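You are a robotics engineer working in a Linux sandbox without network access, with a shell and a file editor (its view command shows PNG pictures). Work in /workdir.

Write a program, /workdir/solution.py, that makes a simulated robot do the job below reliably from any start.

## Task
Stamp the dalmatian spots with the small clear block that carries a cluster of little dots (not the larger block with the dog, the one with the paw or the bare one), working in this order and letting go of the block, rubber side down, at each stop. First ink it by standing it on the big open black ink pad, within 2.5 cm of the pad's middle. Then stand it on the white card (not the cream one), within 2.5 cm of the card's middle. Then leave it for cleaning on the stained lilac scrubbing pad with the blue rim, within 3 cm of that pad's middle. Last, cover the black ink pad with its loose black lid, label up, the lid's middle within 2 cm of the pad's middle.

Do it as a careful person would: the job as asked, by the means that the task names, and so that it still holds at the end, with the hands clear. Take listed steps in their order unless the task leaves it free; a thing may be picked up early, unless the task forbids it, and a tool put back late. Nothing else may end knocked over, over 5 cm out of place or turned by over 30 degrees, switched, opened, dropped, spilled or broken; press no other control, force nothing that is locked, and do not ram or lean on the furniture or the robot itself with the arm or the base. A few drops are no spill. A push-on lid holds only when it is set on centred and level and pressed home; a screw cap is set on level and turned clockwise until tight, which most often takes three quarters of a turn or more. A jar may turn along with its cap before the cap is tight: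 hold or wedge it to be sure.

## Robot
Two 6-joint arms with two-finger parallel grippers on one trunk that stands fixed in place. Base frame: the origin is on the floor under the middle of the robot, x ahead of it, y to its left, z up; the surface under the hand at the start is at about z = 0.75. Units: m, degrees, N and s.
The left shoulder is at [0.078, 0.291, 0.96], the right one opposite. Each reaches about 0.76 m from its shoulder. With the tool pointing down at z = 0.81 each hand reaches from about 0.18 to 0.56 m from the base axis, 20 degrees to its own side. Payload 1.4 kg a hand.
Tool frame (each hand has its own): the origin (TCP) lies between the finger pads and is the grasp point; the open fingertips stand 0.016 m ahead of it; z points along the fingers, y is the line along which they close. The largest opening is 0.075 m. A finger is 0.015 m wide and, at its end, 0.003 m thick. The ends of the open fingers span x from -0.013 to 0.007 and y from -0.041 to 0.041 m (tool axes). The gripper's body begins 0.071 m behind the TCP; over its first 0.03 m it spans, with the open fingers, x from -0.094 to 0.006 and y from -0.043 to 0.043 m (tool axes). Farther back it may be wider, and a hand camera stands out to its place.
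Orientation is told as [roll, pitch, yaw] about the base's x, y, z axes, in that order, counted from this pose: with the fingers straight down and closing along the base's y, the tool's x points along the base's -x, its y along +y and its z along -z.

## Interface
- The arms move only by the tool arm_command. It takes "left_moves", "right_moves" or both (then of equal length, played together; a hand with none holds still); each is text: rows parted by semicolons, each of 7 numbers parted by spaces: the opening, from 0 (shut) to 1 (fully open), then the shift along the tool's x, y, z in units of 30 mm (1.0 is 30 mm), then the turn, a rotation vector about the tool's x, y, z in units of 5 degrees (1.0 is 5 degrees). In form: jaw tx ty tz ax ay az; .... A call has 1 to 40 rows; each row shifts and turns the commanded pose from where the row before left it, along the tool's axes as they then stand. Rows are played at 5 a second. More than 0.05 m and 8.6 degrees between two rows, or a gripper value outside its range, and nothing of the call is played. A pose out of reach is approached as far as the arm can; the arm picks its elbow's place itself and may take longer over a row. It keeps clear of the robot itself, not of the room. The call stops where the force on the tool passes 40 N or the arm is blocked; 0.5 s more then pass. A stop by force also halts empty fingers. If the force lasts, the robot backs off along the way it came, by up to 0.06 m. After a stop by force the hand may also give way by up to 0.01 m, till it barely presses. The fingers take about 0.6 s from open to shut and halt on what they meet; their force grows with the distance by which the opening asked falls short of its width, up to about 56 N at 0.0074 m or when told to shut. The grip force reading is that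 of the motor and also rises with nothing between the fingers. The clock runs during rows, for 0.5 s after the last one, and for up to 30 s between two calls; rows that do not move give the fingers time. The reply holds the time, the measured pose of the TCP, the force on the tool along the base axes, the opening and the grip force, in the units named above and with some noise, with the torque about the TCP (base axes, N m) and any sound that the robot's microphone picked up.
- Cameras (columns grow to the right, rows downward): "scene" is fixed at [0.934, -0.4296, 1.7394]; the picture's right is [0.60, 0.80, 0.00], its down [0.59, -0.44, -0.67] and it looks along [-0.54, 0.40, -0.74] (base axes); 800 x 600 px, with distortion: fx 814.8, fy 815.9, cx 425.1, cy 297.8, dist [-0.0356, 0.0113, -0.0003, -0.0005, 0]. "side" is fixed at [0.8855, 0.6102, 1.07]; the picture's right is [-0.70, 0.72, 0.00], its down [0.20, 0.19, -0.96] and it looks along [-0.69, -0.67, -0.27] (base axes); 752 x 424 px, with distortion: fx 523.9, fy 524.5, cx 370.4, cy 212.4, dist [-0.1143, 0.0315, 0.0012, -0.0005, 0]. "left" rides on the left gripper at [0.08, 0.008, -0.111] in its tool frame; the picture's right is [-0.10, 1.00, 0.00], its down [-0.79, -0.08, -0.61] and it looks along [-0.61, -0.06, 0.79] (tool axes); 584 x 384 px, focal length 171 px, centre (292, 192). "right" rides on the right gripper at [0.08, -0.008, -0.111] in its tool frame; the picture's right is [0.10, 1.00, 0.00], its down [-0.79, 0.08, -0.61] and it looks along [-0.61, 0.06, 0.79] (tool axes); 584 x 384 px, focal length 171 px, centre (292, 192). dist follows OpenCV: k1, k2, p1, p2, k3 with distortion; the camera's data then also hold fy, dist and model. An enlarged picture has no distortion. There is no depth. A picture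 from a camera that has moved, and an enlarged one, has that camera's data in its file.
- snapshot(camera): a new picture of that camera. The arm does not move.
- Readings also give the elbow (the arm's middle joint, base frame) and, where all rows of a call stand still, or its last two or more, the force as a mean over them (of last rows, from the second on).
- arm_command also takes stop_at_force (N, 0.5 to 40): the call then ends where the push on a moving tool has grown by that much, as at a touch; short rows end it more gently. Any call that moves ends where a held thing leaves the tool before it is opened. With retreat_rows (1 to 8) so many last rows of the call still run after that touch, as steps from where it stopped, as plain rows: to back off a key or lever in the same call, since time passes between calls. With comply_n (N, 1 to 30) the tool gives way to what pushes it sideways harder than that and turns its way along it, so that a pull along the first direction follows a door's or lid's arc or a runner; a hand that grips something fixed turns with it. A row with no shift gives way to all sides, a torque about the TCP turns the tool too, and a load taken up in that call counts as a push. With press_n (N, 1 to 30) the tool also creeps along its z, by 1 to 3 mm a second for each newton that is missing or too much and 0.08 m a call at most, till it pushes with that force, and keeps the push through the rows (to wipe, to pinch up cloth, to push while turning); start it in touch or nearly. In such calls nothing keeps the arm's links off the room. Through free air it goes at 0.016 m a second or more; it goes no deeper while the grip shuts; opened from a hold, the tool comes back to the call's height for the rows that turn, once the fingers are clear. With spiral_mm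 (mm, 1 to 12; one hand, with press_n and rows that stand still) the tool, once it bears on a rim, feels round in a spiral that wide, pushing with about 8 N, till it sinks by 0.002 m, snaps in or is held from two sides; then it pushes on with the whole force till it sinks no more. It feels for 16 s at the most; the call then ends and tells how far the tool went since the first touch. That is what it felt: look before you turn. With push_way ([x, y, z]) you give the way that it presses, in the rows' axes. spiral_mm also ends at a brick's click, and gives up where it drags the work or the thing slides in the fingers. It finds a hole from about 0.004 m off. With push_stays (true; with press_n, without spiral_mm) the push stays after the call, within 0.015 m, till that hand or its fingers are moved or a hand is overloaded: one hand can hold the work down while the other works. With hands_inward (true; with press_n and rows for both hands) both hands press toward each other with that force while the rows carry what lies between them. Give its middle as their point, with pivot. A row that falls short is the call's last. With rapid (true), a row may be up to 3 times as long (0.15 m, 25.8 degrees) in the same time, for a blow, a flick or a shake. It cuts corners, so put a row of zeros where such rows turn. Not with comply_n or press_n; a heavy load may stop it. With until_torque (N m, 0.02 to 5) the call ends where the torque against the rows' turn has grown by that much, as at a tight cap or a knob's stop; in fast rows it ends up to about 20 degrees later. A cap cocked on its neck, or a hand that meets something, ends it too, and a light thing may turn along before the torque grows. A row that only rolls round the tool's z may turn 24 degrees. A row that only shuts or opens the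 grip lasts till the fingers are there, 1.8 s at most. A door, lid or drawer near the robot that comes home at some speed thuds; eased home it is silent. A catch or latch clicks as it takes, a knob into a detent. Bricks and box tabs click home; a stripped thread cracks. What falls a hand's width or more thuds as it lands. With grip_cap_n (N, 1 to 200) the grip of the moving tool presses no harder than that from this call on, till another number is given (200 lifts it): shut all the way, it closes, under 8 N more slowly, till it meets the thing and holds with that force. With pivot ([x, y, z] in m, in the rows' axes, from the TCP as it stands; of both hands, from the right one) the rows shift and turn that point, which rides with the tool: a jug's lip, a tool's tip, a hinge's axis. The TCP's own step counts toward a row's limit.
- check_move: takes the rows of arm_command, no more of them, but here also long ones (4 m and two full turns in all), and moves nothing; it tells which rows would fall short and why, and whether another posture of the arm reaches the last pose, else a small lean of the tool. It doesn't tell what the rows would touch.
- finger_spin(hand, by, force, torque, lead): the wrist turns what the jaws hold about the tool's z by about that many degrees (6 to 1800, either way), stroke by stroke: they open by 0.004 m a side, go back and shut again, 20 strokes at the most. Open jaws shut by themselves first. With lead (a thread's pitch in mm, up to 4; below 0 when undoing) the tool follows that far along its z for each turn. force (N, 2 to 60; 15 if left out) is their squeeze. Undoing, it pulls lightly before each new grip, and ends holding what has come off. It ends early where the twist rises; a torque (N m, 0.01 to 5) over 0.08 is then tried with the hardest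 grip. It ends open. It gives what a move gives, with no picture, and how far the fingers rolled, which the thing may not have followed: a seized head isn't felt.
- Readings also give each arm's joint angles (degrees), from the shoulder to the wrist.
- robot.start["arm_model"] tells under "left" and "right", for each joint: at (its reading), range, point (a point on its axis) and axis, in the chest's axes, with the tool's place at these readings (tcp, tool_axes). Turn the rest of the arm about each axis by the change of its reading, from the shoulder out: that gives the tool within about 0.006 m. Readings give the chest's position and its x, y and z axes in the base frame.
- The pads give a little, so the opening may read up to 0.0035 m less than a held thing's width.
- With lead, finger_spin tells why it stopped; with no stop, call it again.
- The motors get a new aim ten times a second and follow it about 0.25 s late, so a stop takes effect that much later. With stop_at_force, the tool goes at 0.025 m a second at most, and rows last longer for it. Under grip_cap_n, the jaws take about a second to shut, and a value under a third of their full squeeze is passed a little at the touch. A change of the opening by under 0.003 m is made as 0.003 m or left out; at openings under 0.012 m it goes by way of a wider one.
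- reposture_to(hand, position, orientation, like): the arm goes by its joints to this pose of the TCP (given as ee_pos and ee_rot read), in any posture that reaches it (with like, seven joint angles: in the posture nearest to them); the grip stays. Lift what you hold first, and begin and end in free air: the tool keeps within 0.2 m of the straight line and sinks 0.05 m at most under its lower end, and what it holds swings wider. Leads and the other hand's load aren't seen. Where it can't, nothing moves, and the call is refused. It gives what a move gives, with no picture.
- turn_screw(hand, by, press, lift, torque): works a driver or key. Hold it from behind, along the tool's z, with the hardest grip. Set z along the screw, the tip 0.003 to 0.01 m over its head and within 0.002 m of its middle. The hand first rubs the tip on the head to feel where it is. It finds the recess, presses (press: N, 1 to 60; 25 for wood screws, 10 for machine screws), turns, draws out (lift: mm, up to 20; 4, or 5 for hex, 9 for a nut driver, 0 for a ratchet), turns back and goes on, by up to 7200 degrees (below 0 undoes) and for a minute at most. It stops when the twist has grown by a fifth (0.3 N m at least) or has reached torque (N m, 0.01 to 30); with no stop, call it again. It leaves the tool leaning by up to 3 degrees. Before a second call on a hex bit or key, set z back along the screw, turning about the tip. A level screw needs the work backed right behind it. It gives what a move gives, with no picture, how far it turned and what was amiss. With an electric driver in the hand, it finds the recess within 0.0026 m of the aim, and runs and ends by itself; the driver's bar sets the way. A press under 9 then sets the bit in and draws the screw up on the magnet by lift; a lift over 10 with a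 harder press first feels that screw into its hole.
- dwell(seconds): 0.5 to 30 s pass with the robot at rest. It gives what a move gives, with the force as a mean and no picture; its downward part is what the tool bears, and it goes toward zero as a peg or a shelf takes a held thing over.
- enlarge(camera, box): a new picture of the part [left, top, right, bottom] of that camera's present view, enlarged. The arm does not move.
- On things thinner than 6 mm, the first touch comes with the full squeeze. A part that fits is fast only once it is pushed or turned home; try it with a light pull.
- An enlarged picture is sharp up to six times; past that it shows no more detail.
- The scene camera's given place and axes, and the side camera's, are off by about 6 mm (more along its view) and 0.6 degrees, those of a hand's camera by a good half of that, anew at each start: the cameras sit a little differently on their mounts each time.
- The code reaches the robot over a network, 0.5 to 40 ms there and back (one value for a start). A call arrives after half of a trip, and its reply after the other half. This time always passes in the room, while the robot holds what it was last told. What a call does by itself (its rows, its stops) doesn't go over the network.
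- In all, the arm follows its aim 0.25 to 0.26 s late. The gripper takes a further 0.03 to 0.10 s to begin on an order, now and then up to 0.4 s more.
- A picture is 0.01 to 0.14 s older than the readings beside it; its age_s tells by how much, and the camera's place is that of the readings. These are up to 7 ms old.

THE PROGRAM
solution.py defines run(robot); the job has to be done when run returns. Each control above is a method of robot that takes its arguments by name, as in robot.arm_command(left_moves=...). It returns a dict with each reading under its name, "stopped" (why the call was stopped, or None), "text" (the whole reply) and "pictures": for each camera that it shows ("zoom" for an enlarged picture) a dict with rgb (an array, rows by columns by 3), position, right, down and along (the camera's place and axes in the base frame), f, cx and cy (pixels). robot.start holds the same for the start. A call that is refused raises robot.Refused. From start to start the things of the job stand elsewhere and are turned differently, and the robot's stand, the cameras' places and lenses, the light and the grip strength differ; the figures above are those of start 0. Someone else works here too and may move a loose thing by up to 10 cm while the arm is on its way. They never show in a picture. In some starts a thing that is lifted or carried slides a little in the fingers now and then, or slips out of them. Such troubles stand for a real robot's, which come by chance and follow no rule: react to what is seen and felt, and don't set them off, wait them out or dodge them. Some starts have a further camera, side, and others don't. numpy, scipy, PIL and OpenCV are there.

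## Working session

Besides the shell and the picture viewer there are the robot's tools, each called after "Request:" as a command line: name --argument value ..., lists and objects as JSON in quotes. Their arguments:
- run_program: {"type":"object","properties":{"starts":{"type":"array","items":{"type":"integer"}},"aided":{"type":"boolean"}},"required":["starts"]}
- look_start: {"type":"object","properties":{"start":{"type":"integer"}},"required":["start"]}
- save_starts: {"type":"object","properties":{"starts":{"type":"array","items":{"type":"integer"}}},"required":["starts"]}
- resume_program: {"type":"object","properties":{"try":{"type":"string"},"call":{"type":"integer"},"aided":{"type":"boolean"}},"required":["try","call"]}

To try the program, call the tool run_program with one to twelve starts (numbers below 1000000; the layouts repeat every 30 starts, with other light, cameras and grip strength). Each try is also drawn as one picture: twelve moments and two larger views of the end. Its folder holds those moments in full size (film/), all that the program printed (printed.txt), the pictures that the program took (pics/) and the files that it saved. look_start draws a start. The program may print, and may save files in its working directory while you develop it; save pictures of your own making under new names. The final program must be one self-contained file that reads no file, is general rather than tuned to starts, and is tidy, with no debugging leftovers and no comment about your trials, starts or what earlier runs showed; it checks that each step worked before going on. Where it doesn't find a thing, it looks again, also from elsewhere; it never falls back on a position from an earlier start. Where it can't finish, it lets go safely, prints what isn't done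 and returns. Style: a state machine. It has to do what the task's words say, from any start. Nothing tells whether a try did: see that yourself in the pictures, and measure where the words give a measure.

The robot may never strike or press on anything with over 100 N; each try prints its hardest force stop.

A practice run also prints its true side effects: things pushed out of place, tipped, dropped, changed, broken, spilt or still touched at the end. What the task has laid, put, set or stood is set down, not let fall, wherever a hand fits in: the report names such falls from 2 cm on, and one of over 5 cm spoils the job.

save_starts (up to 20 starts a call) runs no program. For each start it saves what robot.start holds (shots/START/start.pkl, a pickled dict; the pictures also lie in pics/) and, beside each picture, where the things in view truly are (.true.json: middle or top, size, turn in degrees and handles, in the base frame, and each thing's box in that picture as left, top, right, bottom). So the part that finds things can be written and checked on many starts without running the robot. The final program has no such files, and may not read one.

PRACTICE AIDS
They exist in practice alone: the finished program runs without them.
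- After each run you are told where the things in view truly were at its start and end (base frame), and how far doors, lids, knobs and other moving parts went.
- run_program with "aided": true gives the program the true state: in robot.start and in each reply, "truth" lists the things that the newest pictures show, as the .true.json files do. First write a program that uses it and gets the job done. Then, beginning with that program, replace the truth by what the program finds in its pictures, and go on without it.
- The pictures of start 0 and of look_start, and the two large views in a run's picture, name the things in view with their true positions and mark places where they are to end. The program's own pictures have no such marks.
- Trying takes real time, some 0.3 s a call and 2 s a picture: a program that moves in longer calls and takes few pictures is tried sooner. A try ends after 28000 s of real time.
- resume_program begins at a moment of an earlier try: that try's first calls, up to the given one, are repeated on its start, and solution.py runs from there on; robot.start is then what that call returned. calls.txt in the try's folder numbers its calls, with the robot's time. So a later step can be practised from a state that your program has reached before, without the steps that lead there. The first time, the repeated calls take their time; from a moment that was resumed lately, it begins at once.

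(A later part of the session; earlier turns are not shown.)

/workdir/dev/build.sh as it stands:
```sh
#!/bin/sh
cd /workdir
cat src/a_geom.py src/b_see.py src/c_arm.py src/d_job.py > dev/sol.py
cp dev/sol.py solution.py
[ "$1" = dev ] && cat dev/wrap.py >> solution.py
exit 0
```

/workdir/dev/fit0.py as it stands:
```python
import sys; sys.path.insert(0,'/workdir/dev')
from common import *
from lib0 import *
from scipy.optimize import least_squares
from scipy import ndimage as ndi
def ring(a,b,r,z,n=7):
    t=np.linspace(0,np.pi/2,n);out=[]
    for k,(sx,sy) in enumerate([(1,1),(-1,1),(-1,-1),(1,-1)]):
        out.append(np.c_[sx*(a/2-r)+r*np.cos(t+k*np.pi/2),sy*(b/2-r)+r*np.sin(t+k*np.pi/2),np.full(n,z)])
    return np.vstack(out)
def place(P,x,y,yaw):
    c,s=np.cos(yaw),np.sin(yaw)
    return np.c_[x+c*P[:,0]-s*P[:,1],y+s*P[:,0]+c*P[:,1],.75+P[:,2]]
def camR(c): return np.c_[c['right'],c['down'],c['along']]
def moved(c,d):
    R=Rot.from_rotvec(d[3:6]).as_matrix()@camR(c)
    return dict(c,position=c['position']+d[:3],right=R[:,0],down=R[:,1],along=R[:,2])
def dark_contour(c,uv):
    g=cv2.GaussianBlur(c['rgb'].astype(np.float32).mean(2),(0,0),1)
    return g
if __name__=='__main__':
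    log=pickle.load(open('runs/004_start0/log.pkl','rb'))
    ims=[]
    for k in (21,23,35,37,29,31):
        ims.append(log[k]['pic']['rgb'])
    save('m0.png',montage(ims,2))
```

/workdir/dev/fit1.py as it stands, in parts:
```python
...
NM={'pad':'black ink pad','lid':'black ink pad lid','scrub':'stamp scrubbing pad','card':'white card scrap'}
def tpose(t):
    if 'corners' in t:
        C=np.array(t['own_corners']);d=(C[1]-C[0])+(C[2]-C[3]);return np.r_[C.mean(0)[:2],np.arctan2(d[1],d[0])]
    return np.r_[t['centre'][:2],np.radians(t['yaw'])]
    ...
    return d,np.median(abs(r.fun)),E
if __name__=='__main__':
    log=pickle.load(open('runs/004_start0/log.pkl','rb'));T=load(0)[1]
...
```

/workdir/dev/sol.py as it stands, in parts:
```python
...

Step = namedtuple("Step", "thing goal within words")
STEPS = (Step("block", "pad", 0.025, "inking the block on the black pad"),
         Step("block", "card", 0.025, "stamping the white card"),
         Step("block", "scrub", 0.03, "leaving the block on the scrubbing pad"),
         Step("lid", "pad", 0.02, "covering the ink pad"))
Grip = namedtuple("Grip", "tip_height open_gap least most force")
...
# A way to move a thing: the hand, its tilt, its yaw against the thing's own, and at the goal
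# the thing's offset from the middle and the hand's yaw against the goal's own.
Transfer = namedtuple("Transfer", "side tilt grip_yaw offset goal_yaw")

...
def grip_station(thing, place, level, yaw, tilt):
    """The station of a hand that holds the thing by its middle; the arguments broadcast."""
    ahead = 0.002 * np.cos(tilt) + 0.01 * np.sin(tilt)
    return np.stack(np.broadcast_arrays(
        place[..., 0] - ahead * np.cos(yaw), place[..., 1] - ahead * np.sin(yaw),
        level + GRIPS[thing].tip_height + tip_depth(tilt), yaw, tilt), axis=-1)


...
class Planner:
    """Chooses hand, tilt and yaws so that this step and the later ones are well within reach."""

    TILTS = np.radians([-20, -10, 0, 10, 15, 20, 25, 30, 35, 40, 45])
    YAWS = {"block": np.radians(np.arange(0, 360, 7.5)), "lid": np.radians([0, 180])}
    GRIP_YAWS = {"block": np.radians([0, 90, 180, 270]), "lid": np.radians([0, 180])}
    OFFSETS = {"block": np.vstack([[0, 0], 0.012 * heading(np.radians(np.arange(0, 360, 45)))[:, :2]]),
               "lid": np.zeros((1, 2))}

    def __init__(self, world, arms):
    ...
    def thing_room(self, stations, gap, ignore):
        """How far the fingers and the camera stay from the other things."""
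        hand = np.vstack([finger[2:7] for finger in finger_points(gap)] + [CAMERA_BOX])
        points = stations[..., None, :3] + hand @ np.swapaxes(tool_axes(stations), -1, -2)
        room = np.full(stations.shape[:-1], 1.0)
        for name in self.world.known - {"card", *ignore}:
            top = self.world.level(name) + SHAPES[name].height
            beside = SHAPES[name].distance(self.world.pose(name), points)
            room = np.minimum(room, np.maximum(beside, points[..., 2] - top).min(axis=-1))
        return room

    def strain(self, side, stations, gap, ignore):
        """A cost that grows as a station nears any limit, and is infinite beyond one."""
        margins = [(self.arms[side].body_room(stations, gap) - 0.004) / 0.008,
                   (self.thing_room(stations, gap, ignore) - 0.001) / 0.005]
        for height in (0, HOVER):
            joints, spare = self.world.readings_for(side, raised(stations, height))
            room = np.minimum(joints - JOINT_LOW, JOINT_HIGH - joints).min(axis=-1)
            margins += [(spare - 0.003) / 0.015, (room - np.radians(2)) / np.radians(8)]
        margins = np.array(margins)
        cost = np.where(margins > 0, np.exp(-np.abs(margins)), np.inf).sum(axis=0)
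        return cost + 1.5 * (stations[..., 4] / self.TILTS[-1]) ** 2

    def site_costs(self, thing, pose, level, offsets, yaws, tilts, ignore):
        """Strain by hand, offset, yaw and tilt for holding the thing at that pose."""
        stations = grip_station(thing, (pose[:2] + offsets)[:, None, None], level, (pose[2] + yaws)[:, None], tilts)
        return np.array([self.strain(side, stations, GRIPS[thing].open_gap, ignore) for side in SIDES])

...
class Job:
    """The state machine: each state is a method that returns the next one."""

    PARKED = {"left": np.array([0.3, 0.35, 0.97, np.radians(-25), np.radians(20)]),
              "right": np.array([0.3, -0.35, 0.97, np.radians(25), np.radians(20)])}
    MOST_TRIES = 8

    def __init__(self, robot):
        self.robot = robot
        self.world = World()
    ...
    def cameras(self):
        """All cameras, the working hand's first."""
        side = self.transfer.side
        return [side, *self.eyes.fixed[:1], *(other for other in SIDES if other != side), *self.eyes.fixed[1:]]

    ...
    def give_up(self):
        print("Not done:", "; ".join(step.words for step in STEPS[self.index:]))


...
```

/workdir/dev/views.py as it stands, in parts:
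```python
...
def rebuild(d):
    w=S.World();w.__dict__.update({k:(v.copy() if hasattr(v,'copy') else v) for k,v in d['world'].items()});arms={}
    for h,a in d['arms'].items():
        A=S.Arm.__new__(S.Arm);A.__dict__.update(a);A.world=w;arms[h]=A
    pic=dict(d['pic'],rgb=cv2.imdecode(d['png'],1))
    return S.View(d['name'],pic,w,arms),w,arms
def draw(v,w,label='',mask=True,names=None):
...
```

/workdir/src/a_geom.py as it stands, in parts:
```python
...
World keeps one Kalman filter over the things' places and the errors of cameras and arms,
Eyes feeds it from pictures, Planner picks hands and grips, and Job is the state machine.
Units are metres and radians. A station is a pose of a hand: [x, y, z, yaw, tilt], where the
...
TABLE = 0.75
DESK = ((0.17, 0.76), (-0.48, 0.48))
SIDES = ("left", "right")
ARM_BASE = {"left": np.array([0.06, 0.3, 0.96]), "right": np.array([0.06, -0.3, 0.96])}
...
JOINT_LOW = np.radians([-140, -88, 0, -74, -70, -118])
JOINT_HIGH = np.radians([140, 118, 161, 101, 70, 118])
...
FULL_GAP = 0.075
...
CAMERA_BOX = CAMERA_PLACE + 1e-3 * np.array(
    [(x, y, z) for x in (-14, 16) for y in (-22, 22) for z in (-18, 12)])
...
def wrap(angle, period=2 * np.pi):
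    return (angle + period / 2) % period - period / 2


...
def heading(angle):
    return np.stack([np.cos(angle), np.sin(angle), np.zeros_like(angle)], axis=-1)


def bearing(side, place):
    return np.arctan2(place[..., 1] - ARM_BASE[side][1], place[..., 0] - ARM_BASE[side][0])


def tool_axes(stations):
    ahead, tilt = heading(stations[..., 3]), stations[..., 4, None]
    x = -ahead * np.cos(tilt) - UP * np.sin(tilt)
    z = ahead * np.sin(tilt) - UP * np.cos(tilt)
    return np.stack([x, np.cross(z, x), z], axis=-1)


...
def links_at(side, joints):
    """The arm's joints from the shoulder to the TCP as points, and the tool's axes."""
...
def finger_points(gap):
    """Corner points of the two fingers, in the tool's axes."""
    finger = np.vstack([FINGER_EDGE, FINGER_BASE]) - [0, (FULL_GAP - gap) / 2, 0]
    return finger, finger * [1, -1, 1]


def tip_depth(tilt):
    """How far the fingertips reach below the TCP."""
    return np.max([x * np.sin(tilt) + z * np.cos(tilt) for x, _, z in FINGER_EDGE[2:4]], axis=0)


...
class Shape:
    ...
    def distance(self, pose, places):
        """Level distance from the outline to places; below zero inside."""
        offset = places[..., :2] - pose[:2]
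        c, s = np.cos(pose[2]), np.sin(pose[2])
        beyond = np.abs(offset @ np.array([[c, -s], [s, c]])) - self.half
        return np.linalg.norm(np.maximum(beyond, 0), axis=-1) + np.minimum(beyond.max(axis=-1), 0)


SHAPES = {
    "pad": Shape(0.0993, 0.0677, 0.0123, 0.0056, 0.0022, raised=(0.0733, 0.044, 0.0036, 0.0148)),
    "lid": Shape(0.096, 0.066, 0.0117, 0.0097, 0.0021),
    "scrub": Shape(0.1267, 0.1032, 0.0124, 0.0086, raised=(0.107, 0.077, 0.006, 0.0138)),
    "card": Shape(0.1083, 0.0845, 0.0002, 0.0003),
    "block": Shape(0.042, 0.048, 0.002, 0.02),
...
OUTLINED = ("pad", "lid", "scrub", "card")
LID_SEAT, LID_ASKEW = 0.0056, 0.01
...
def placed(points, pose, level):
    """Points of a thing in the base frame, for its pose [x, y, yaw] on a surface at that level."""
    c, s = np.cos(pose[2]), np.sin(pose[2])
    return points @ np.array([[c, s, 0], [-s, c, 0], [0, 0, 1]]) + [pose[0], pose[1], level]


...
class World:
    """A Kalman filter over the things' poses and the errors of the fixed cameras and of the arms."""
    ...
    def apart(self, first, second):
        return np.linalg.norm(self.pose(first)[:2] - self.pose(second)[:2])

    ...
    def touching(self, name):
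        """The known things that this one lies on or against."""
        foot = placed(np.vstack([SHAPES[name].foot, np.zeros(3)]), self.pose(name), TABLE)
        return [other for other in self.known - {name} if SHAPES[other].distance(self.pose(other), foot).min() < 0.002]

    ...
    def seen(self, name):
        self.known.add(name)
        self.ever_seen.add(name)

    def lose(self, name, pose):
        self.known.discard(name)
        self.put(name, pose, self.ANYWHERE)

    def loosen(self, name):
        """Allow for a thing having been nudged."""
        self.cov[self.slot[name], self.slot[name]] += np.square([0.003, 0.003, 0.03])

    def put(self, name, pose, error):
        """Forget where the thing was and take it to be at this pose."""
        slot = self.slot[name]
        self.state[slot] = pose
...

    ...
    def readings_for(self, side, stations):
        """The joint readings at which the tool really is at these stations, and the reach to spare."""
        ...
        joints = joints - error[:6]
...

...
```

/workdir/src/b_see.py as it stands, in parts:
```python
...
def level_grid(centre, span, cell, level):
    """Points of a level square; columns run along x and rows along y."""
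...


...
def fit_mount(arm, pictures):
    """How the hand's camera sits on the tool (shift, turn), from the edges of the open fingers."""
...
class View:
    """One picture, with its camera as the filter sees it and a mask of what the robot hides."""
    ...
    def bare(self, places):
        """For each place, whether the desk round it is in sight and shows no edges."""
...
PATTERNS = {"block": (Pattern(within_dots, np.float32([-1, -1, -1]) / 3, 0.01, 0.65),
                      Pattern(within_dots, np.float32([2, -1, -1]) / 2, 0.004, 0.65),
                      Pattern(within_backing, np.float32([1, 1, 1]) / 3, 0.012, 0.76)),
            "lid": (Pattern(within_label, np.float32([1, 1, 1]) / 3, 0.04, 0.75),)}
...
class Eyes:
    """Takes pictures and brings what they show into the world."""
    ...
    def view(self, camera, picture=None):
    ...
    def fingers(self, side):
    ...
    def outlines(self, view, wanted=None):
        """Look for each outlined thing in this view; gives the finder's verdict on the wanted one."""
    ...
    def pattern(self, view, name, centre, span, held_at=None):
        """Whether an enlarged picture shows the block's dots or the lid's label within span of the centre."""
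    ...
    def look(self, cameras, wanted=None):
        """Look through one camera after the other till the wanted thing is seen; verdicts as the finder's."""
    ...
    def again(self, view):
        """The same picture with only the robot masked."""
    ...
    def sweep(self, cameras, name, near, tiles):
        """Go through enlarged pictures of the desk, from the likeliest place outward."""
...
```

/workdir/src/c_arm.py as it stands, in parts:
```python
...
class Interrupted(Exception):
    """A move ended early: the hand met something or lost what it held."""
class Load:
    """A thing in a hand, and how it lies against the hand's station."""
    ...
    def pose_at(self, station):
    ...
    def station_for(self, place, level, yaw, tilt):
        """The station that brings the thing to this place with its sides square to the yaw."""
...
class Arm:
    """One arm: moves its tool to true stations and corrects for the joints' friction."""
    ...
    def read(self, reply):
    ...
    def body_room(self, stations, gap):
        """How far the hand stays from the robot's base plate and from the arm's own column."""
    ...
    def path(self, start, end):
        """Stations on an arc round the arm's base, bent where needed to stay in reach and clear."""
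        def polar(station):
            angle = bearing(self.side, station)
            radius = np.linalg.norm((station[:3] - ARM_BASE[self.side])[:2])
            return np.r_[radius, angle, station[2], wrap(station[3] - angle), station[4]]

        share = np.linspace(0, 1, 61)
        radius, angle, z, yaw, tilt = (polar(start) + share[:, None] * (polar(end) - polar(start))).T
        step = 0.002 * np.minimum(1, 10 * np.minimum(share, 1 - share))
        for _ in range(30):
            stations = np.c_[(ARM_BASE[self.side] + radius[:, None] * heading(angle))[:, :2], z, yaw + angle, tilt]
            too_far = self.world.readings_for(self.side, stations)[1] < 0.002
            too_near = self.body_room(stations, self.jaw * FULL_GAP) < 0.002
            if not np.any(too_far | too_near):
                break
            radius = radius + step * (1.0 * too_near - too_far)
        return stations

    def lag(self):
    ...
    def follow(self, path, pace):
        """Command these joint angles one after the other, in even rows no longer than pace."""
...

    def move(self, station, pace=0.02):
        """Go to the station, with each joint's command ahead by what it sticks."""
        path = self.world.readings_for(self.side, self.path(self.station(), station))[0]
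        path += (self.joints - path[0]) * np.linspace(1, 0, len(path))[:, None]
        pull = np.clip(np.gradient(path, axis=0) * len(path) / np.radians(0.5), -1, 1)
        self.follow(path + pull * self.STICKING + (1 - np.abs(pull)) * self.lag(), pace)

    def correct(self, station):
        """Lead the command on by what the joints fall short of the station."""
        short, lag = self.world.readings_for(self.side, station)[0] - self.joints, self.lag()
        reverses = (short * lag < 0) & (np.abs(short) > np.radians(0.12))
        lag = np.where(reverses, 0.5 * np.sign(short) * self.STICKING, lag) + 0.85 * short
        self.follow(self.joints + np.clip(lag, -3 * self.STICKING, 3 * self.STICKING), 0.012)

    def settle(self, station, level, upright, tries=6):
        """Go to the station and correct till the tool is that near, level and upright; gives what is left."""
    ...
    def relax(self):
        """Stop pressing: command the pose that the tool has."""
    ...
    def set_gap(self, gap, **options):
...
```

```bash
cd /workdir && python - <<'E'
s=open('src/c_arm.py').read()
a=s.index('    def move(self, station');b=s.index('    def correct(self')
s=s[:a]+'''    def lead_through(self, path, pace):
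        """Bring the joints along this path, each one's command ahead by what it sticks."""
        pull = np.clip(np.gradient(path, axis=0) * len(path) / np.radians(0.5), -1, 1)
        self.follow(path + pull * self.STICKING + (1 - np.abs(pull)) * self.lag(), pace)

    def move(self, station, pace=0.02):
        path = self.path(self.station(), station)
        self.lead_through(path + (self.joints - path[0]) * np.linspace(1, 0, len(path))[:, None], pace)

'''+s[b:]
s=s.replace('''        """Stations on an arc round the arm's base, bent where needed to stay in reach and clear."""''','''        """Joint angles for an arc round the arm's base, bent where needed to stay in reach and clear."""''')
s=s.replace("""            too_far = self.world.readings_for(self.side, stations)[1] < 0.002
""","""            joints, spare = self.world.readings_for(self.side, stations)
            too_far = spare < 0.002
""").replace("""            radius = radius + step * (1.0 * too_near - too_far)
        return stations""","""            radius = radius + step * (1.0 * too_near - too_far)
        return joints""")
open('src/c_arm.py','w').write(s)
E
cat > src/d_job.py <<'E'


# ---------------------------------------------------------------- planning

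Step = namedtuple("Step", "thing goal within words")
STEPS = (Step("block", "pad", 0.025, "inking the block on the black pad"),
         Step("block", "card", 0.025, "stamping the white card"),
         Step("block", "scrub", 0.03, "leaving the block on the scrubbing pad"),
         Step("lid", "pad", 0.02, "covering the ink pad"))
Grip = namedtuple("Grip", "tip_height open_gap least most force drag_gap")
GRIPS = {"block": Grip(0.005, 0.067, 0.035, 0.052, 30, 0.02), "lid": Grip(0.0025, FULL_GAP, 0.058, 0.071, 20, 0.036)}
HOVER, CARRY, PRESS = 0.055, 0.033, 0.005
# A way to move a thing: the hand, its tilt, its yaw against the thing's own, and at the goal the thing's
# offset from the middle and the hand's yaw against the goal's own. With no goal they give a place on the desk.
Transfer = namedtuple("Transfer", "side tilt grip_yaw goal offset goal_yaw")
# A way to drag a thing by its top: the hand, its tilt, its yaw against the thing's own, and the shift.
Drag = namedtuple("Drag", "side tilt grip_yaw shift")


def raised(station, by):
    return station + np.array([0, 0, by, 0, 0])


def grip_station(thing, place, level, yaw, tilt):
    """The station of a hand that holds the thing by its middle; the arguments broadcast."""
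    ahead = 0.002 * np.cos(tilt) + 0.01 * np.sin(tilt)
    return np.stack(np.broadcast_arrays(
        place[..., 0] - ahead * np.cos(yaw), place[..., 1] - ahead * np.sin(yaw),
        level + GRIPS[thing].tip_height + tip_depth(tilt), yaw, tilt), axis=-1)


def onto_top(thing):
    """How far above its grip the hand touches the thing's top with its fingertips."""
    return SHAPES[thing].height - GRIPS[thing].tip_height


def goal_level(thing, goal):
    if goal is None:
        return TABLE
    return TABLE + (LID_SEAT if thing == "lid" else SHAPES[goal].height)


def cheapest(costs):
    """The index of the least cost, or None if all are infinite."""
    return np.unravel_index(costs.argmin(), costs.shape) if np.isfinite(costs.min()) else None


class Planner:
    """Chooses hand, tilt and yaws so that this step and the later ones are well within reach."""

    TILTS = np.radians([-20, -10, 0, 10, 15, 20, 25, 30, 35, 40, 45])
    ALL_YAWS = np.radians(np.arange(0, 360, 7.5))
    YAWS = {"block": ALL_YAWS, "lid": np.radians([0, 180])}
    GRIP_YAWS = {"block": np.radians([0, 90, 180, 270]), "lid": np.radians([0, 180])}
    IN_PLACE = np.zeros((1, 2))
    OFFSETS = {"block": np.vstack([IN_PLACE, 0.012 * heading(np.radians(np.arange(0, 360, 45)))[:, :2]]),
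               "lid": IN_PLACE}
    SHIFTS = level_grid((0, 0), 0.06, 0.015, 0).reshape(-1, 3)[:, :2]
    SPOTS = np.array([(x, y) for x in np.arange(0.3, 0.55, 0.04) for y in np.arange(-0.28, 0.29, 0.04)])
    DETOUR = 20

    def __init__(self, world, arms):
        self.world, self.arms = world, arms
        self.failed = Counter()

    def hand_room(self, stations, gap, ignore):
        """How far the fingers and the camera stay from the other things."""
        hand = np.vstack([finger[2:7] for finger in finger_points(gap)] + [CAMERA_BOX])
        points = stations[..., None, :3] + hand @ np.swapaxes(tool_axes(stations), -1, -2)
        room = np.full(stations.shape[:-1], 1.0)
        for name in self.world.known - {"card", *ignore}:
            top = self.world.level(name) + SHAPES[name].height
            beside = SHAPES[name].distance(self.world.pose(name), points)
            room = np.minimum(room, np.maximum(beside, points[..., 2] - top).min(axis=-1))
        return room

    def thing_room(self, thing, places, yaw):
        """How far the thing would stay from the other things at each of these places."""
        foot = places[:, None] + placed(SHAPES[thing].foot, (0, 0, yaw), 0)[:, :2]
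        return np.min([SHAPES[name].distance(self.world.pose(name), foot).min(axis=-1)
                       for name in self.world.ever_seen - {thing}], axis=0)

    def strain(self, side, stations, gap, ignore):
        """A cost that grows as a station nears any limit, and is infinite beyond one."""
        margins = [(self.arms[side].body_room(stations, gap) - 0.004) / 0.008,
                   (self.hand_room(stations, gap, ignore) - 0.001) / 0.005]
        for height in (0, HOVER):
            joints, spare = self.world.readings_for(side, raised(stations, height))
            room = np.minimum(joints - JOINT_LOW, JOINT_HIGH - joints).min(axis=-1)
            margins += [(spare - 0.003) / 0.015, (room - np.radians(2)) / np.radians(8)]
        margins = np.array(margins)
        cost = np.where(margins > 0, np.exp(-np.abs(margins)), np.inf).sum(axis=0)
        return cost + 1.5 * (stations[..., 4] / self.TILTS[-1]) ** 2

    def site_costs(self, thing, pose, level, offsets, yaws, ignore=(), gap=None):
        """Strain by hand, offset, yaw and tilt for holding the thing at that pose."""
        places, yaws = (pose[:2] + offsets)[:, None, None], (pose[2] + yaws)[:, None]
        stations = grip_station(thing, places, level, yaws, self.TILTS)
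        return np.array([self.strain(side, stations, gap or GRIPS[thing].open_gap, [thing, *ignore])
                         + 0.05 * np.abs(wrap(yaws - bearing(side, places))) for side in SIDES])

    def pick_costs(self, thing, under_way):
        """Strain by hand, grip yaw and tilt for taking the thing; a transfer under way keeps its grip."""
        world, yaws = self.world, self.GRIP_YAWS[thing]
        if under_way:
            costs = np.full((len(SIDES), len(yaws), len(self.TILTS)), np.inf)
            costs[SIDES.index(under_way.side), yaws == under_way.grip_yaw, self.TILTS == under_way.tilt] = 0
            return costs
        pose = world.pose(thing)
        under = [name for name in OUTLINED if SHAPES[name].distance(world.pose(name), pose) < 0]
        failures = np.array([[self.failed[thing, side, yaw] for yaw in yaws] for side in SIDES])
        return self.site_costs(thing, pose, world.level(thing), self.IN_PLACE, yaws, under)[:, 0] + failures[..., None]

    def goal_costs(self, index):
        """Strain at this step's goal, with the best way on from there added."""
        thing, goal = STEPS[index][:2]
        offsets = self.OFFSETS[thing]
        here = self.site_costs(thing, self.world.pose(goal), goal_level(thing, goal), offsets, self.YAWS[thing], [goal])
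        total = here + 70 * np.linalg.norm(offsets, axis=1)[:, None, None]
        if index + 1 < len(STEPS) and STEPS[index + 1].thing == thing:
            total = total + self.onward_costs(index + 1, here)[..., None]
        return total

    def onward_costs(self, index, site):
        """By offset and yaw of a site, the least strain of gripping the thing there anew for this step."""
        ways = len(self.GRIP_YAWS[STEPS[index].thing])
        costs = (site + self.goal_costs(index).min(axis=(1, 2), keepdims=True)).min(axis=(0, 3))
        return np.minimum(np.tile(costs.reshape(len(costs), ways, -1).min(axis=1), ways), self.DETOUR)

    def best_transfer(self, thing, under_way, goal, costs, offsets, yaws):
        best = cheapest(self.pick_costs(thing, under_way)[:, :, None, None] + costs[:, None])
        if best is None:
            return None
        side, grip, offset, yaw, tilt = best
        return Transfer(SIDES[side], self.TILTS[tilt], self.GRIP_YAWS[thing][grip], goal, offsets[offset], yaws[yaw])

    def transfer(self, index, under_way=None):
        """The best transfer straight to this step's goal, or None."""
        thing, goal = STEPS[index][:2]
        return self.best_transfer(thing, under_way, goal, self.goal_costs(index), self.OFFSETS[thing], self.YAWS[thing])

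    def relay(self, index, spots, under_way=None):
        """The best transfer to a free one of these spots on the desk from which the step can go on, or None."""
        thing, yaws = STEPS[index].thing, self.ALL_YAWS[::2]
        spots = spots[np.minimum(*(self.thing_room(thing, spots, yaw) for yaw in (0, np.pi / 2))) > 0.02]
        if len(spots) == 0:
            return None
        here = self.site_costs(thing, np.zeros(3), TABLE, spots, yaws)
        onward = self.onward_costs(index, here)
        if not under_way:
            onward[onward >= self.DETOUR] = np.inf
        way = 2 * np.linalg.norm(spots - self.world.pose(thing)[:2], axis=1)
        return self.best_transfer(thing, under_way, None, here + (onward + way[:, None])[..., None], spots, yaws)

    def drag(self, index):
        """The best drag to a place where the thing can be gripped, or None."""
        thing, shifts, yaws = STEPS[index].thing, self.SHIFTS, self.ALL_YAWS[::2]
        pose, top = self.world.pose(thing), self.world.level(thing) + onto_top(thing)
        grips = self.site_costs(thing, pose, TABLE, shifts, self.GRIP_YAWS[thing]).min(axis=2)
        goal = np.minimum(self.goal_costs(index).min(axis=(1, 2)), self.DETOUR)
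        worth = (grips + goal[:, None]).min(axis=(0, 2)) + 10 * np.linalg.norm(shifts, axis=1)
        rooms = np.array([self.thing_room(thing, pose[:2] + share * shifts, pose[2]) for share in (0, 0.3, 0.6, 1)])
        worth[np.any(rooms < np.minimum(rooms[0] - 0.002, 0.008), axis=0) | (rooms[-1] < 0.008)] = np.inf
        start, end = (self.site_costs(thing, pose, top, offsets, yaws, self.world.touching(thing), GRIPS[thing].drag_gap)
                      for offsets in (self.IN_PLACE, shifts))
        best = cheapest(start + end + worth[:, None, None])
        if best is None:
            return None
        side, shift, yaw, tilt = best
        return Drag(SIDES[side], self.TILTS[tilt], yaws[yaw], shifts[shift])


# ---------------------------------------------------------------- the job

class Job:
    """The state machine: each state is a method that returns the next one."""

    PARKED = {"left": np.array([0.3, 0.35, 0.97, np.radians(-25), np.radians(20)]),
              "right": np.array([0.3, -0.35, 0.97, np.radians(25), np.radians(20)])}
    LOOKOUTS = [np.array([x, y]) for y in (-0.12, 0.12, -0.34, 0.34) for x in (0.58, 0.36)]
    MOST_TRIES, MOST_TROUBLES = 14, 20

    def __init__(self, robot):
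        self.robot = robot
        self.world = World()
        self.arms = {side: Arm(robot, side, self.world) for side in SIDES}
        self.eyes = Eyes(robot, self.world, self.arms)
        self.planner = Planner(self.world, self.arms)
        self.index = 0
        self.way = None
        self.planned = {}
        self.missed_at = {}
        self.laid = set()
        self.tries, self.layings = Counter(), Counter()
        self.reviewed = False

    def run(self):
        state, troubles = self.survey, 0
        while state:
            try:
                state = state()
            except (Interrupted, self.robot.Refused, np.linalg.LinAlgError, cv2.error) as trouble:
                print("Trouble:", trouble)
                troubles += 1
                if state == self.give_up:
                    return
                state = self.recover if troubles < self.MOST_TROUBLES else self.give_up

    # ------------------------------------------------------------ helpers

    @property
    def step(self):
        return STEPS[self.index]

    @property
    def arm(self):
        return self.arms[self.way.side]

    def cameras(self):
        """All cameras, the working hand's first."""
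        side = self.way.side if self.way else SIDES[0]
        return [side, *self.eyes.fixed[:1], *(other for other in SIDES if other != side), *self.eyes.fixed[1:]]

    def missing(self):
        return sorted({name for step in STEPS[self.index:] for name in step[:2]} - self.world.known)

    def pick_station(self):
        thing, pose = self.step.thing, self.world.pose(self.step.thing)
        return grip_station(thing, pose, self.world.level(thing), pose[2] + self.way.grip_yaw, self.way.tilt)

    def goal_station(self):
        way = self.way
        pose = self.world.pose(way.goal) if way.goal else np.zeros(3)
        return self.arm.load.station_for(pose[:2] + way.offset, goal_level(self.step.thing, way.goal),
                                         pose[2] + way.goal_yaw, way.tilt)

    def check_on(self, name):
        """Look for a thing; one that is gone from its place is lost, unless a search has found it there again."""
        world = self.world
        if name and self.eyes.look(self.cameras(), name) is False:
            if np.linalg.norm(world.pose(name)[:2] - self.missed_at.get(name, np.inf)) > 0.008:
                self.missed_at[name] = world.pose(name)[:2]
                world.lose(name, world.pose(name))

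    def has_moved(self, name):
        if name is None:
            return False
        change = self.world.pose(name) - self.planned[name]
        return name not in self.world.known or np.linalg.norm(change[:2]) > 0.012 or abs(wrap(change[2])) > 0.15

    def is_done(self):
        """Whether the step's thing was set down and is seen at its goal; the lid gets more tries to sit well."""
        step = self.step
        within = 0.006 if step.thing == "lid" and self.layings[self.index] < 3 else step.within - 0.005
        return (self.index in self.laid and {step.thing, step.goal} <= self.world.known
                and self.world.apart(step.thing, step.goal) < within)

    def rise(self, arm, height):
        station = arm.station()
        if station[2] < height - 0.004:
            arm.move(raised(station, height - station[2]))

    def park(self, *arms):
        for arm in arms:
            if np.linalg.norm(arm.station()[:3] - self.PARKED[arm.side][:3]) > 0.04:
                self.rise(arm, TABLE + 0.09)
                arm.move(self.PARKED[arm.side], 0.04)

    def take_turn(self, arm):
        self.park(*(other for other in self.arms.values() if other is not arm))

    def lift_load(self):
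        """Raise the load just over whatever lies on its way, so that it can't fall far; gives its level."""
        arm, world = self.arm, self.world
        pose, level = arm.load.pose_at(arm.station())
        way = links_at(arm.side, arm.path(arm.station(), self.goal_station()))[0][-1]
        reach = np.hypot(*SHAPES[arm.load.name].half) + 0.015
        tops = [world.level(name) + SHAPES[name].height for name in world.known - {arm.load.name}
                if SHAPES[name].distance(world.pose(name), way).min() < reach]
        clear = max(TABLE + CARRY, max(tops, default=0) + 0.011)
        if level < clear - 0.004:
            arm.settle(raised(arm.station(), clear - level), 0.01, 0.004, tries=2)
        return clear

    def let_go(self, arm):
        """Open the hand where it is and lift it clear."""
        load, station = arm.load, arm.station()
        self.world.put(load.name, load.pose_at(station)[0], [0.006, 0.006, 0.1])
        arm.relax()
        arm.load = None
        arm.set_gap(GRIPS[load.name].open_gap)
        self.rise(arm, station[2] + HOVER)

    def free_spots(self):
        return self.planner.SPOTS[self.eyes.view("scene").bare(self.planner.SPOTS)]

    def hunt(self, cameras, tiles, near=None):
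        """Look for what is missing from where the hands are; True once all is found."""
        world = self.world
        self.eyes.look(cameras)
        for name in PATTERNS.keys() & self.missing():
            if name in world.ever_seen:
                likeliest = world.pose(name)
            else:
                likeliest = np.mean([world.pose(other) for other in world.known] or [np.mean(DESK, axis=1)], axis=0)
            self.eyes.sweep(cameras, name, likeliest if near is None else near, tiles)
        return not self.missing()

    # ------------------------------------------------------------ states

    def survey(self):
        """Clear the view, learn how the hands' cameras sit, and take a first look."""
        for camera in self.eyes.fixed:
            self.eyes.outlines(self.eyes.view(camera, self.robot.start["pictures"][camera]))
        for arm in self.arms.values():
            arm.set_gap(FULL_GAP)
            first = self.eyes.fingers(arm.side)
            arm.move(self.PARKED[arm.side], 0.04)
            arm.mount = fit_mount(arm, [first, self.eyes.fingers(arm.side)])
        self.eyes.look([*self.eyes.fixed, *SIDES])
        return self.plan

    def search(self):
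        """Look for what is missing: from here, then with the arms out of the way, then from above the desk."""
        world = self.world
        lost = [world.pose(name)[:2] for name in self.missing() if name in world.ever_seen]
        if lost and self.hunt(self.cameras()[:2], 1):
            return self.plan
        self.park(*self.arms.values())
        if self.hunt([*self.eyes.fixed[:1], *SIDES, *self.eyes.fixed[1:]], 12):
            return self.plan
        for place in lost + self.LOOKOUTS:
            arm = self.arms["left" if place[1] > 0 else "right"]
            angle, base = bearing(arm.side, place), ARM_BASE[arm.side]
            radius = np.clip(np.linalg.norm(place - base[:2]) - 0.03, 0.25, 0.48)
            self.take_turn(arm)
            arm.move(np.r_[(base + radius * heading(angle))[:2], TABLE + 0.14, angle, np.radians(10)], 0.03)
            if self.hunt([arm.side], 3, place):
                return self.plan
        print("Not found:", ", ".join(self.missing()))
        return self.give_up

    def plan(self):
        """Move on past what is done, and choose how to go about the next step."""
        while self.index < len(STEPS) and self.is_done():
            self.index += 1
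        if self.index == len(STEPS):
            return None if self.reviewed else self.review
        self.tries[self.index] += 1
        if self.tries[self.index] > self.MOST_TRIES:
            return self.give_up
        if self.missing():
            return self.search
        planner = self.planner
        self.way = planner.transfer(self.index) or planner.relay(self.index, self.free_spots()) or planner.drag(self.index)
        self.planned = {name: self.world.pose(name) for name in SHAPES}
        return self.approach if self.way else self.give_up

    def approach(self):
        """Bring the hand over the thing and see that it is still there."""
        arm, thing = self.arm, self.step.thing
        dragging = isinstance(self.way, Drag)
        self.reviewed = False
        self.take_turn(arm)
        self.rise(arm, TABLE + HOVER + 0.015)
        arm.jaw = (GRIPS[thing].drag_gap if dragging else GRIPS[thing].open_gap) / FULL_GAP
        arm.move(raised(self.pick_station(), HOVER), 0.03)
        self.check_on(thing)
        if self.has_moved(thing) or self.has_moved(self.step.goal):
            return self.plan
        return self.drag if dragging else self.grasp

    def drag(self):
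        """Draw the thing by its top to where the fingers can get round it."""
        arm, thing, world = self.arm, self.step.thing, self.world
        start = raised(self.pick_station(), onto_top(thing) - 1.5 * PRESS)
        arm.settle(raised(start, 0.016), 0.004, 0.004)
        arm.move(start, 0.008)
        arm.lead_through(arm.path(start, start + np.r_[self.way.shift, 0, 0, 0]), 0.006)
        arm.relax()
        self.rise(arm, start[2] + HOVER)
        world.put(thing, world.pose(thing) + np.r_[self.way.shift, 0], [0.02, 0.02, 0.3])
        self.check_on(thing)
        return self.plan

    def grasp(self):
        """Look once more from close by, go down round the thing and close on it."""
        arm, thing, world, grip = self.arm, self.step.thing, self.world, GRIPS[self.step.thing]
        arm.settle(raised(self.pick_station(), onto_top(thing) + 0.01), 0.003, 0.004)
        self.check_on(thing)
        if self.has_moved(thing):
            self.rise(arm, self.pick_station()[2] + HOVER)
            return self.plan
        self.planner.failed[thing, arm.side, self.way.grip_yaw] += 1
        arm.settle(raised(self.pick_station(), onto_top(thing) + 0.005), 0.0015, 0.003)
        if arm.settle(self.pick_station(), 0.002, 0.0012, tries=4)[2] < -0.6 * onto_top(thing):
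            raise Interrupted(f"the fingers stand on something beside the {thing}")
        self.laid.discard(self.index)
        arm.set_gap(0, grip_cap_n=grip.force)
        if not grip.least < arm.gap < grip.most:
            raise Interrupted(f"the fingers closed to {arm.gap:.3f} m, which is not the {thing}")
        self.planner.failed[thing, arm.side, self.way.grip_yaw] -= 1
        for name in world.touching(thing):
            world.loosen(name)
        arm.load = Load(thing, world.pose(thing), world.level(thing), arm.station())
        arm.load.offset[1], arm.load.yaw = 0.0, -self.way.grip_yaw
        return self.carry

    def carry(self):
        """Bring the thing over its goal and see that the goal is still there."""
        arm, way = self.arm, self.way
        level = self.lift_load()
        arm.move(raised(self.goal_station(), level - goal_level(self.step.thing, way.goal)))
        self.check_on(way.goal)
        return self.aim_anew if self.has_moved(way.goal) else self.set_down

    def aim_anew(self):
        """Keep the grip and head for the goal's new place, or else for a free spot on the desk."""
        planner, goal = self.planner, self.step.goal
        self.tries[self.index] += 1
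        self.world.put(self.step.thing, self.arm.load.pose_at(self.arm.station())[0], [0.006, 0.006, 0.1])
        way = goal in self.world.known and planner.transfer(self.index, self.way)
        way = way or planner.relay(self.index, self.free_spots(), self.way)
        if way is None or self.tries[self.index] > self.MOST_TRIES:
            return self.give_up
        self.way, self.planned[goal] = way, self.world.pose(goal)
        return self.carry

    def set_down(self):
        """See how the thing lies in the fingers now, lower it till it bears, and let go."""
        arm, thing, goal, world = self.arm, self.step.thing, self.way.goal, self.world
        arm.settle(raised(self.goal_station(), 0.014), 0.003, 0.004)
        pose, level = arm.load.pose_at(arm.station())
        if self.eyes.pattern(self.eyes.view(arm.side), thing, pose, 0.02, level):
            arm.load = Load(thing, world.pose(thing), level, arm.station())
        self.check_on(goal)
        if self.has_moved(goal):
            return self.aim_anew
        arm.settle(raised(self.goal_station(), 0.008), 0.0012 if thing == "lid" else 0.003, 0.003)
        arm.settle(raised(self.goal_station(), -PRESS), 0.01, PRESS + 0.001, tries=2)
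        if arm.gap < GRIPS[thing].least:
            raise Interrupted(f"the {thing} is no longer between the fingers")
        if goal:
            self.laid.add(self.index)
            self.layings[self.index] += 1
            world.loosen(goal)
        self.let_go(arm)
        return self.verify

    def verify(self):
        """See where the thing and its goal have ended up."""
        self.check_on(self.step.thing)
        self.check_on(self.way.goal)
        return self.plan

    def recover(self):
        """After a move that ended early or a grip that failed: keep what is still held, else free the hand."""
        if self.way is None:
            return self.survey
        arm, thing = self.arm, self.step.thing if self.index < len(STEPS) else "block"
        arm.relax()
        arm.set_gap(arm.jaw * FULL_GAP)
        if arm.load and GRIPS[thing].least < arm.gap < GRIPS[thing].most:
            return self.aim_anew
        pose = arm.load.pose_at(arm.station())[0] if arm.load else self.world.pose(thing)
        for name in OUTLINED:
            self.world.loosen(name)
        self.world.lose(thing, pose)
        arm.load = None
        arm.set_gap(GRIPS[thing].open_gap)
        self.rise(arm, TABLE + 0.1)
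        return self.plan

    def review(self):
        """With the hands clear, see that the last two steps still hold."""
        self.park(*self.arms.values())
        self.index, self.reviewed = len(STEPS) - 2, True
        for step in STEPS[self.index:]:
            self.check_on(step.thing)
            self.check_on(step.goal)
        return self.plan

    def give_up(self):
        """Say what is left, set down what is held, and clear the hands."""
        print("Not done:", "; ".join(step.words for step in STEPS[self.index:]))
        for arm in self.arms.values():
            if arm.load:
                pose, level = arm.load.pose_at(arm.station())
                arm.move(raised(arm.station(), self.world.level(arm.load.name, pose) - level - PRESS), 0.008)
                self.let_go(arm)
        self.park(*self.arms.values())


def run(robot):
    Job(robot).run()
E
cat > dev/wrap.py <<'E'

# ======== dev logging only
import pickle as _pk, copy as _cp
np.set_printoptions(precision=4, suppress=True, linewidth=200)
_NM={'pad':'black ink pad','lid':'black ink pad lid','scrub':'stamp scrubbing pad','card':'white card scrap','block':'small acrylic block'}
class _Rob:
    def __init__(s,r):
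        s._r=r;s.start=r.start;s.Refused=r.Refused;s.n=0;s.T={};s.last=r.start;s.note(r.start)
    def note(s,rep):
        for t in rep.get('truth') or []: s.T[t['name']]=t
    def __getattr__(s,k):
        f=getattr(s._r,k)
        def g(**kw):
            s.n+=1;rep=f(**kw);s.note(rep)
            if 'left_ee_pos' in rep: s.last=rep
            return rep
        return g
def _tp(t):
    if 'own_corners' in t:
        C=np.array(t['own_corners']);d=(C[1]-C[0])+(C[2]-C[3]);return np.r_[C.mean(0)[:2],np.arctan2(d[1],d[0])]
    return np.r_[t['centre'][:2],np.radians(t['yaw'])]
_run=run
def run(robot):
    rob=_Rob(robot);LOG=open('dev.txt','w');views=[]
    def P(*a): print(f"[{rob.n:3d} {rob.last['t']:5.1f}]",*a,file=LOG,flush=True)
    job=Job(rob);w=job.world
    def errs():
        o=[]
        for k,n in _NM.items():
            if n in rob.T and k in w.known:
                e=w.pose(k)-_tp(rob.T[n]);o.append(f"{k} {e[0]*1e3:.1f} {e[1]*1e3:.1f} {np.degrees(wrap(e[2],np.pi)):.1f}")
            elif k in w.known: o.append(f"{k}@{w.pose(k)[0]:.3f},{w.pose(k)[1]:.3f},{np.degrees(w.pose(k)[2]):.0f}")
        return ' | '.join(o)
    def hook(cls,name,after):
        f=getattr(cls,name)
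        f=getattr(f,'_f',f)
        def g(self,*a,**k):
            try: r=f(self,*a,**k)
            except Exception as e:
                if cls is Job: P('STATE',name,'RAISED',repr(e)[:150])
                raise
            after(self,r,*a,**k);return r
        g._f=f;g.__name__=name;setattr(cls,name,g)
    for st in 'survey search plan approach grasp carry aim_anew set_down drag verify recover review give_up'.split():
        def after(self,r,st=st):
            P('STATE',st,'->',getattr(r,'__name__',r),errs())
            if st in('plan','aim_anew') and r and r.__name__ in('approach','carry'):
                t=self.way;P('   PLAN',self.index,type(t).__name__,t.side,'tilt',round(np.degrees(t.tilt)),'pick',self.pick_station(),t[3:])
            if st in('set_down','grasp','drag','recover','review','carry') and rob.T: P('   TRUTH',*[f"{k} {np.round(rob.T[n]['centre'],3).tolist()} {rob.T[n].get('yaw')} {rob.T[n].get('tilt')}" for k,n in _NM.items() if n in rob.T and 'centre' in rob.T[n]])
        hook(Job,st,after)
    def mv(tag):
        def f(self,r,station,*a,**k):
            e=self.station()-station
            P('  ',tag,self.side,station[:3],np.degrees(station[3:]).round(0),'err',(e[:3]*1e3).round(1),np.degrees(wrap(e[3:])).round(1),'lag',np.degrees(self.lag()).round(2),'F',rob.last[self.side+'_force'],'gap',self.gap)
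        return f
    hook(Arm,'move',mv('move'));hook(Arm,'correct',mv('corr'))
    hook(Arm,'set_gap',lambda self,r,*a,**k:P('   gap',self.side,self.gap,rob.last[self.side+'_finger_force'],self.station()[:3],'F',rob.last[self.side+'_force']))
    hook(Load,'__init__',lambda self,r,*a:P('   load',self.name,(self.offset*1e3).round(1),round(np.degrees(wrap(self.yaw,np.pi/2)),1)))
    init=getattr(View.__init__,'_f',View.__init__);seen={}
    def vinit(self,name,picture,world,arms):
        key=id(picture)
        if key not in seen: seen[key]=(picture,cv2.imencode('.png',np.asarray(picture['rgb']))[1])
        views.append(dict(n=rob.n,name=name,pic={k:v for k,v in picture.items() if k!='rgb'},png=seen[key][1],world=_cp.deepcopy(world.__dict__),truth=dict(rob.T),step=job.index,
            arms={h:{k:(_cp.deepcopy(v.__dict__) if k=='load' and v else _cp.deepcopy(v)) for k,v in a.__dict__.items() if k not in('robot','world')} for h,a in arms.items()}))
        init(self,name,picture,world,arms);self.k=len(views)-1
    vinit._f=init;View.__init__=vinit
    hook(Eyes,'outlines',lambda self,r,view,wanted=None:P('   view',view.k,view.name,wanted,r,errs()))
    def pf(self,r,c,s,h=None):
        views[self.view.k].update(dots=(np.array(c),s),thing=self.name,held=h)
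        if r or self.pattern is PATTERNS[self.name][-1]: P('   patt',self.view.k,self.view.name,self.name,'held' if h else '',r,[id(p) for p in PATTERNS[self.name]].index(id(self.pattern)),round(getattr(self,'lk',0),2),errs() if r else '')
    hook(PatternFinder,'find',pf)
    hook(PatternFinder,'likeness',lambda self,r,*a:setattr(self,'lk',r))
    try: job.run()
    finally:
        P('END',errs());P('mounts',{h:a.mount for h,a in job.arms.items()});P('arms',{h:w.state[w.slot[h]] for h in SIDES})
        _pk.dump(views,open('views.pkl','wb'))
E
python - <<'E'
s=open('/workdir/dev/views.py').read()
s=s.replace("A.world=w;arms[h]=A","A.world=w;arms[h]=A\n        if isinstance(A.load,dict): L=S.Load.__new__(S.Load);L.__dict__.update(A.load);A.load=L\n        else: A.load=None")
open('/workdir/dev/views.py','w').write(s)
E
sh dev/build.sh dev; python -c "import sys;sys.path.insert(0,'dev');import sol"; cat dev/t_plan.py
```

```text
import sys,time; sys.path.insert(0,'/workdir/dev')
from fit1 import load,tpose,NM,np
import sol as S
class R: pass
for i in range(30):
    s,T=load(i);r=R();r.start=s;j=S.Job(r);w=j.world
    for k,n in dict(NM,block='small acrylic block').items(): w.put(k,tpose(T[n]),[.001]*3);j.eyes.noted(k)
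    out=[];t0=time.time()
    for j.index in range(4):
        t=j.transfer=j.planner.transfer(j.index)
        if t is None: out.append('NONE');
        else:
            a,b=j.pick_station(),j.goal_station()
            out.append(f"{t.side[0]} t{np.degrees(t.tilt):3.0f} {np.degrees(S.wrap(a[3]-S.bearing(t.side,a))):4.0f}>{np.degrees(S.wrap(b[3]-S.bearing(t.side,b))):4.0f} {'o' if t.offset.any() else ' '} s{1e3*min(w.readings_for(t.side,S.raised(x,h))[1] for x in (a,b) for h in (0,S.HOVER)):3.0f}")
            w.put(j.step.thing,np.r_[w.pose(j.step.goal)[:2]+t.offset,b[3]-t.grip_yaw],[.001]*3)
    print(i,*out,'%.1fs'%(time.time()-t0),sep=' | ')
```

```bash
cd /workdir && cat > dev/t_plan.py <<'E'
import sys,time; sys.path.insert(0,'/workdir/dev')
from fit1 import load,tpose,NM,np
import sol as S
class R: pass
def sim(j,spots=None):
    w=j.world;out=[];j.index=0
    for _ in range(10):
        if j.index==4: break
        p=j.planner
        t=j.way=p.transfer(j.index) or p.relay(j.index,p.SPOTS if spots is None else spots) or p.drag(j.index)
        if t is None: out.append('NONE');j.index+=1;continue
        th=j.step.thing;a=j.pick_station()
        if isinstance(t,S.Drag):
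            out.append(f"DRAG {th} {t.side[0]} t{np.degrees(t.tilt):.0f} y{np.degrees(S.wrap(a[3])):.0f} {t.shift.round(3)}");w.put(th,w.pose(th)+np.r_[t.shift,0],[.001]*3);continue
        j.arm.load=S.Load(th,w.pose(th),w.level(th),a);b=j.goal_station()
        out.append(f"{'' if t.goal else 'RELAY '+str(t.offset.round(2))}{t.side[0]} t{np.degrees(t.tilt):3.0f} {np.degrees(S.wrap(a[3]-S.bearing(t.side,a))):4.0f}>{np.degrees(S.wrap(b[3]-S.bearing(t.side,b))):4.0f} {'o' if t.offset.any() else ' '} s{1e3*min(w.readings_for(t.side,S.raised(x,h))[1] for x in (a,b) for h in (0,S.HOVER)):3.0f}")
        w.put(th,j.arm.load.pose_at(b)[0],[.001]*3);j.arm.load=None
        if t.goal: j.index+=1
    return out
def job(i):
    s,T=load(i);r=R();r.start=s;j=S.Job(r);w=j.world
    for k,n in dict(NM,block='small acrylic block').items(): w.put(k,tpose(T[n]),[.001]*3);w.seen(k)
    return j
if __name__=='__main__':
  for i in range(30):
    j=job(i);t0=time.time();p=j.planner
    spots=p.SPOTS[j.eyes.view('scene',j.robot.start['pictures']['scene']).bare(p.SPOTS)]
    print(i,len(spots),*sim(j,spots),'%.1fs'%(time.time()-t0),sep=' | ')
E
python dev/t_plan.py
```

```text
0 | 37 | r t 25    0>   6   s 28 | l t 20   -1>  -0   s 28 | l t 20   -0> -77   s 28 | r t  0   45>  89   s102 | 0.4s
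1 | 25 | r t 15  -15>   6   s 35 | l t 15   -2>  -1   s 37 | l t 15   -1>   1   s 37 | r t 10   89> -70   s 43 | 0.4s
2 | 30 | r t 40  -19>  16   s 18 | l t 40   -8>   0   s 37 | l t 35    0>  -2   s 16 | l t 30  -27> -39   s 34 | 0.4s
3 | 21 | r t 20  -46>   3   s 27 | l t 30   -3>   2   s 39 | l t 30    2> -68   s 39 | r t  0   79>  79   s 67 | 0.4s
4 | 22 | r t 45  -37>  14   s 26 | l t 35   -3>   3   s 33 | l t 35    3>  -1   s 33 | r t  0  -99>  89   s 53 | 0.6s
5 | 24 | r t 25   24>  29 o s 24 | l t 45   -1>   0   s 16 | l t 35    0>   1   s 16 | r t  0   63>-106   s 42 | 0.5s
6 | 28 | l t 20   39>   2   s 34 | l t 20    2>  -0   s 28 | l t 20   -0> -54   s 28 | r t  0   80>  71   s 74 | 0.6s
7 | 35 | r t 20  -41>  23   s 35 | l t 35   -3>  -0   s 26 | l t 20   -0> -74   s 28 | r t-10   69> 105   s 37 | 0.6s
8 | 33 | r t 20  -14>  20   s 30 | l t 35   -4>  -3   s 28 | l t 25   -3> -62   s 35 | r t 10   57>  50   s 41 | 0.5s
9 | 29 | r t 35  -32>  18   s 29 | l t 25   -1>  -3   s 35 | l t 25   -3> -19   s 35 | r t 10  -83> -13   s 45 | 0.6s
10 | 28 | l t 15    8>   1   s 58 | l t 15    1> -14   s 52 | l t-20 -103>  -2   s 50 | r t  0   60> -43   s 92 | 0.6s
11 | 33 | r t 30   36>  27   s 31 | l t 35    1>  -0   s 18 | l t 20   -0>  -0   s 28 | r t-10   85> 110   s 49 | 0.6s
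12 | 30 | l t 25  -24>   1   s 42 | l t 20    1>   3   s 48 | l t 15    3> -25   s 51 | RELAY [ 0.38 -0.08]r t 10  -46> -65 o s 38 | l t 20   20> -22   s 48 | 0.7s
13 | 60 | r t 25  -12>  18   s 40 | l t 25    0>  -3   s 35 | l t 25   -3> -51   s 35 | DRAG lid r t-10 y0 [0.045 0.   ] | r t 10   84>  56   s 44 | 1.1s
14 | 35 | r t 20   20>   3   s 26 | l t 20   -6>  -3   s 39 | l t 20   -3>  -1   s 39 | r t  0  -84> -72   s106 | 0.4s
15 | 25 | r t 30    3>  22   s 21 | l t 45   -4>   3   s 33 | l t 35    3> -47   s 33 | r t  0   74>  90   s 74 | 0.4s
16 | 29 | r t 20   -2>   8   s 54 | l t 40   -9>   0   s 37 | l t 35    0> -44   s 16 | r t  0   88>  90   s 23 | 0.4s
17 | 33 | r t 30  -28>   6   s 18 | l t 30  -13>   2   s 39 | l t 30    2> -52   s 39 | r t-10   68> 103   s 24 | 0.4s
18 | 33 | r t 25  -25>  23   s 22 | l t 35    2>  -3   s 35 | l t 25   -3> -65   s 35 | r t  0   46> -45   s 54 | 0.4s
19 | 34 | r t 20   20>   1   s 23 | l t 15   -7>  -1   s 37 | l t 15   -1>  -1   s 37 | DRAG lid r t0 y75 [0.03 0.  ] | r t 10   76>  46   s 70 | 0.9s
20 | 19 | l t 30  -29>   1   s 37 | l t 25    1>  -0   s 27 | l t 20   -0>   3   s 28 | r t  0   40> -13   s 67 | 0.4s
21 | 43 | r t 25    8>  11   s 40 | l t 25   -2>  -3   s 35 | l t 25   -3> -65   s 35 | r t  0   47> -80   s 81 | 0.4s
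22 | 38 | l t 35   -6>   4   s 29 | l t 30    4>  -1   s 25 | l t 30   -1>   3   s 25 | r t 10   53> -52   s 32 | 0.4s
23 | 15 | r t 30    2>   8   s 41 | l t 25   -3>  -3   s 35 | l t 25   -3>  -1   s 35 | DRAG lid r t-10 y45 [0.045 0.   ] | r t 10   58>  23   s 67 | 1.0s
24 | 35 | r t 25   -9>   7   s 45 | l t 15   -4>   1   s 53 | l t 15    1>  57   s 53 | r t 20   64> -31   s 41 | 0.5s
25 | 34 | l t 45   17>   2   s 33 | l t 35    2>   3   s 33 | l t 35    3> -49   s 33 | r t 10   87>  70   s 48 | 0.4s
26 | 37 | r t 25    7>  25   s 34 | l t 35   -4>  -0   s 16 | l t 20   -0>   3   s 28 | DRAG lid r t-10 y45 [0.045 0.   ] | r t 20   57> -13   s 23 | 0.9s
27 | 25 | r t 30    9>   6   s 28 | l t 20   -6>  -0   s 28 | l t 20   -0> -70   s 28 | r t 25   77> -47   s 34 | 0.4s
28 | 23 | r t 25   -0>  14   s 32 | l t 35   -2>   3   s 33 | l t 35    3>   3   s 33 | r t 10   76>  14   s 62 | 0.4s
29 | 38 | r t 10   44>  38   s 65 | l t 20  -41>  -3   s 39 | l t 20   -3> -59   s 39 | r t  0  -75> -23   s106 | 0.5s
```

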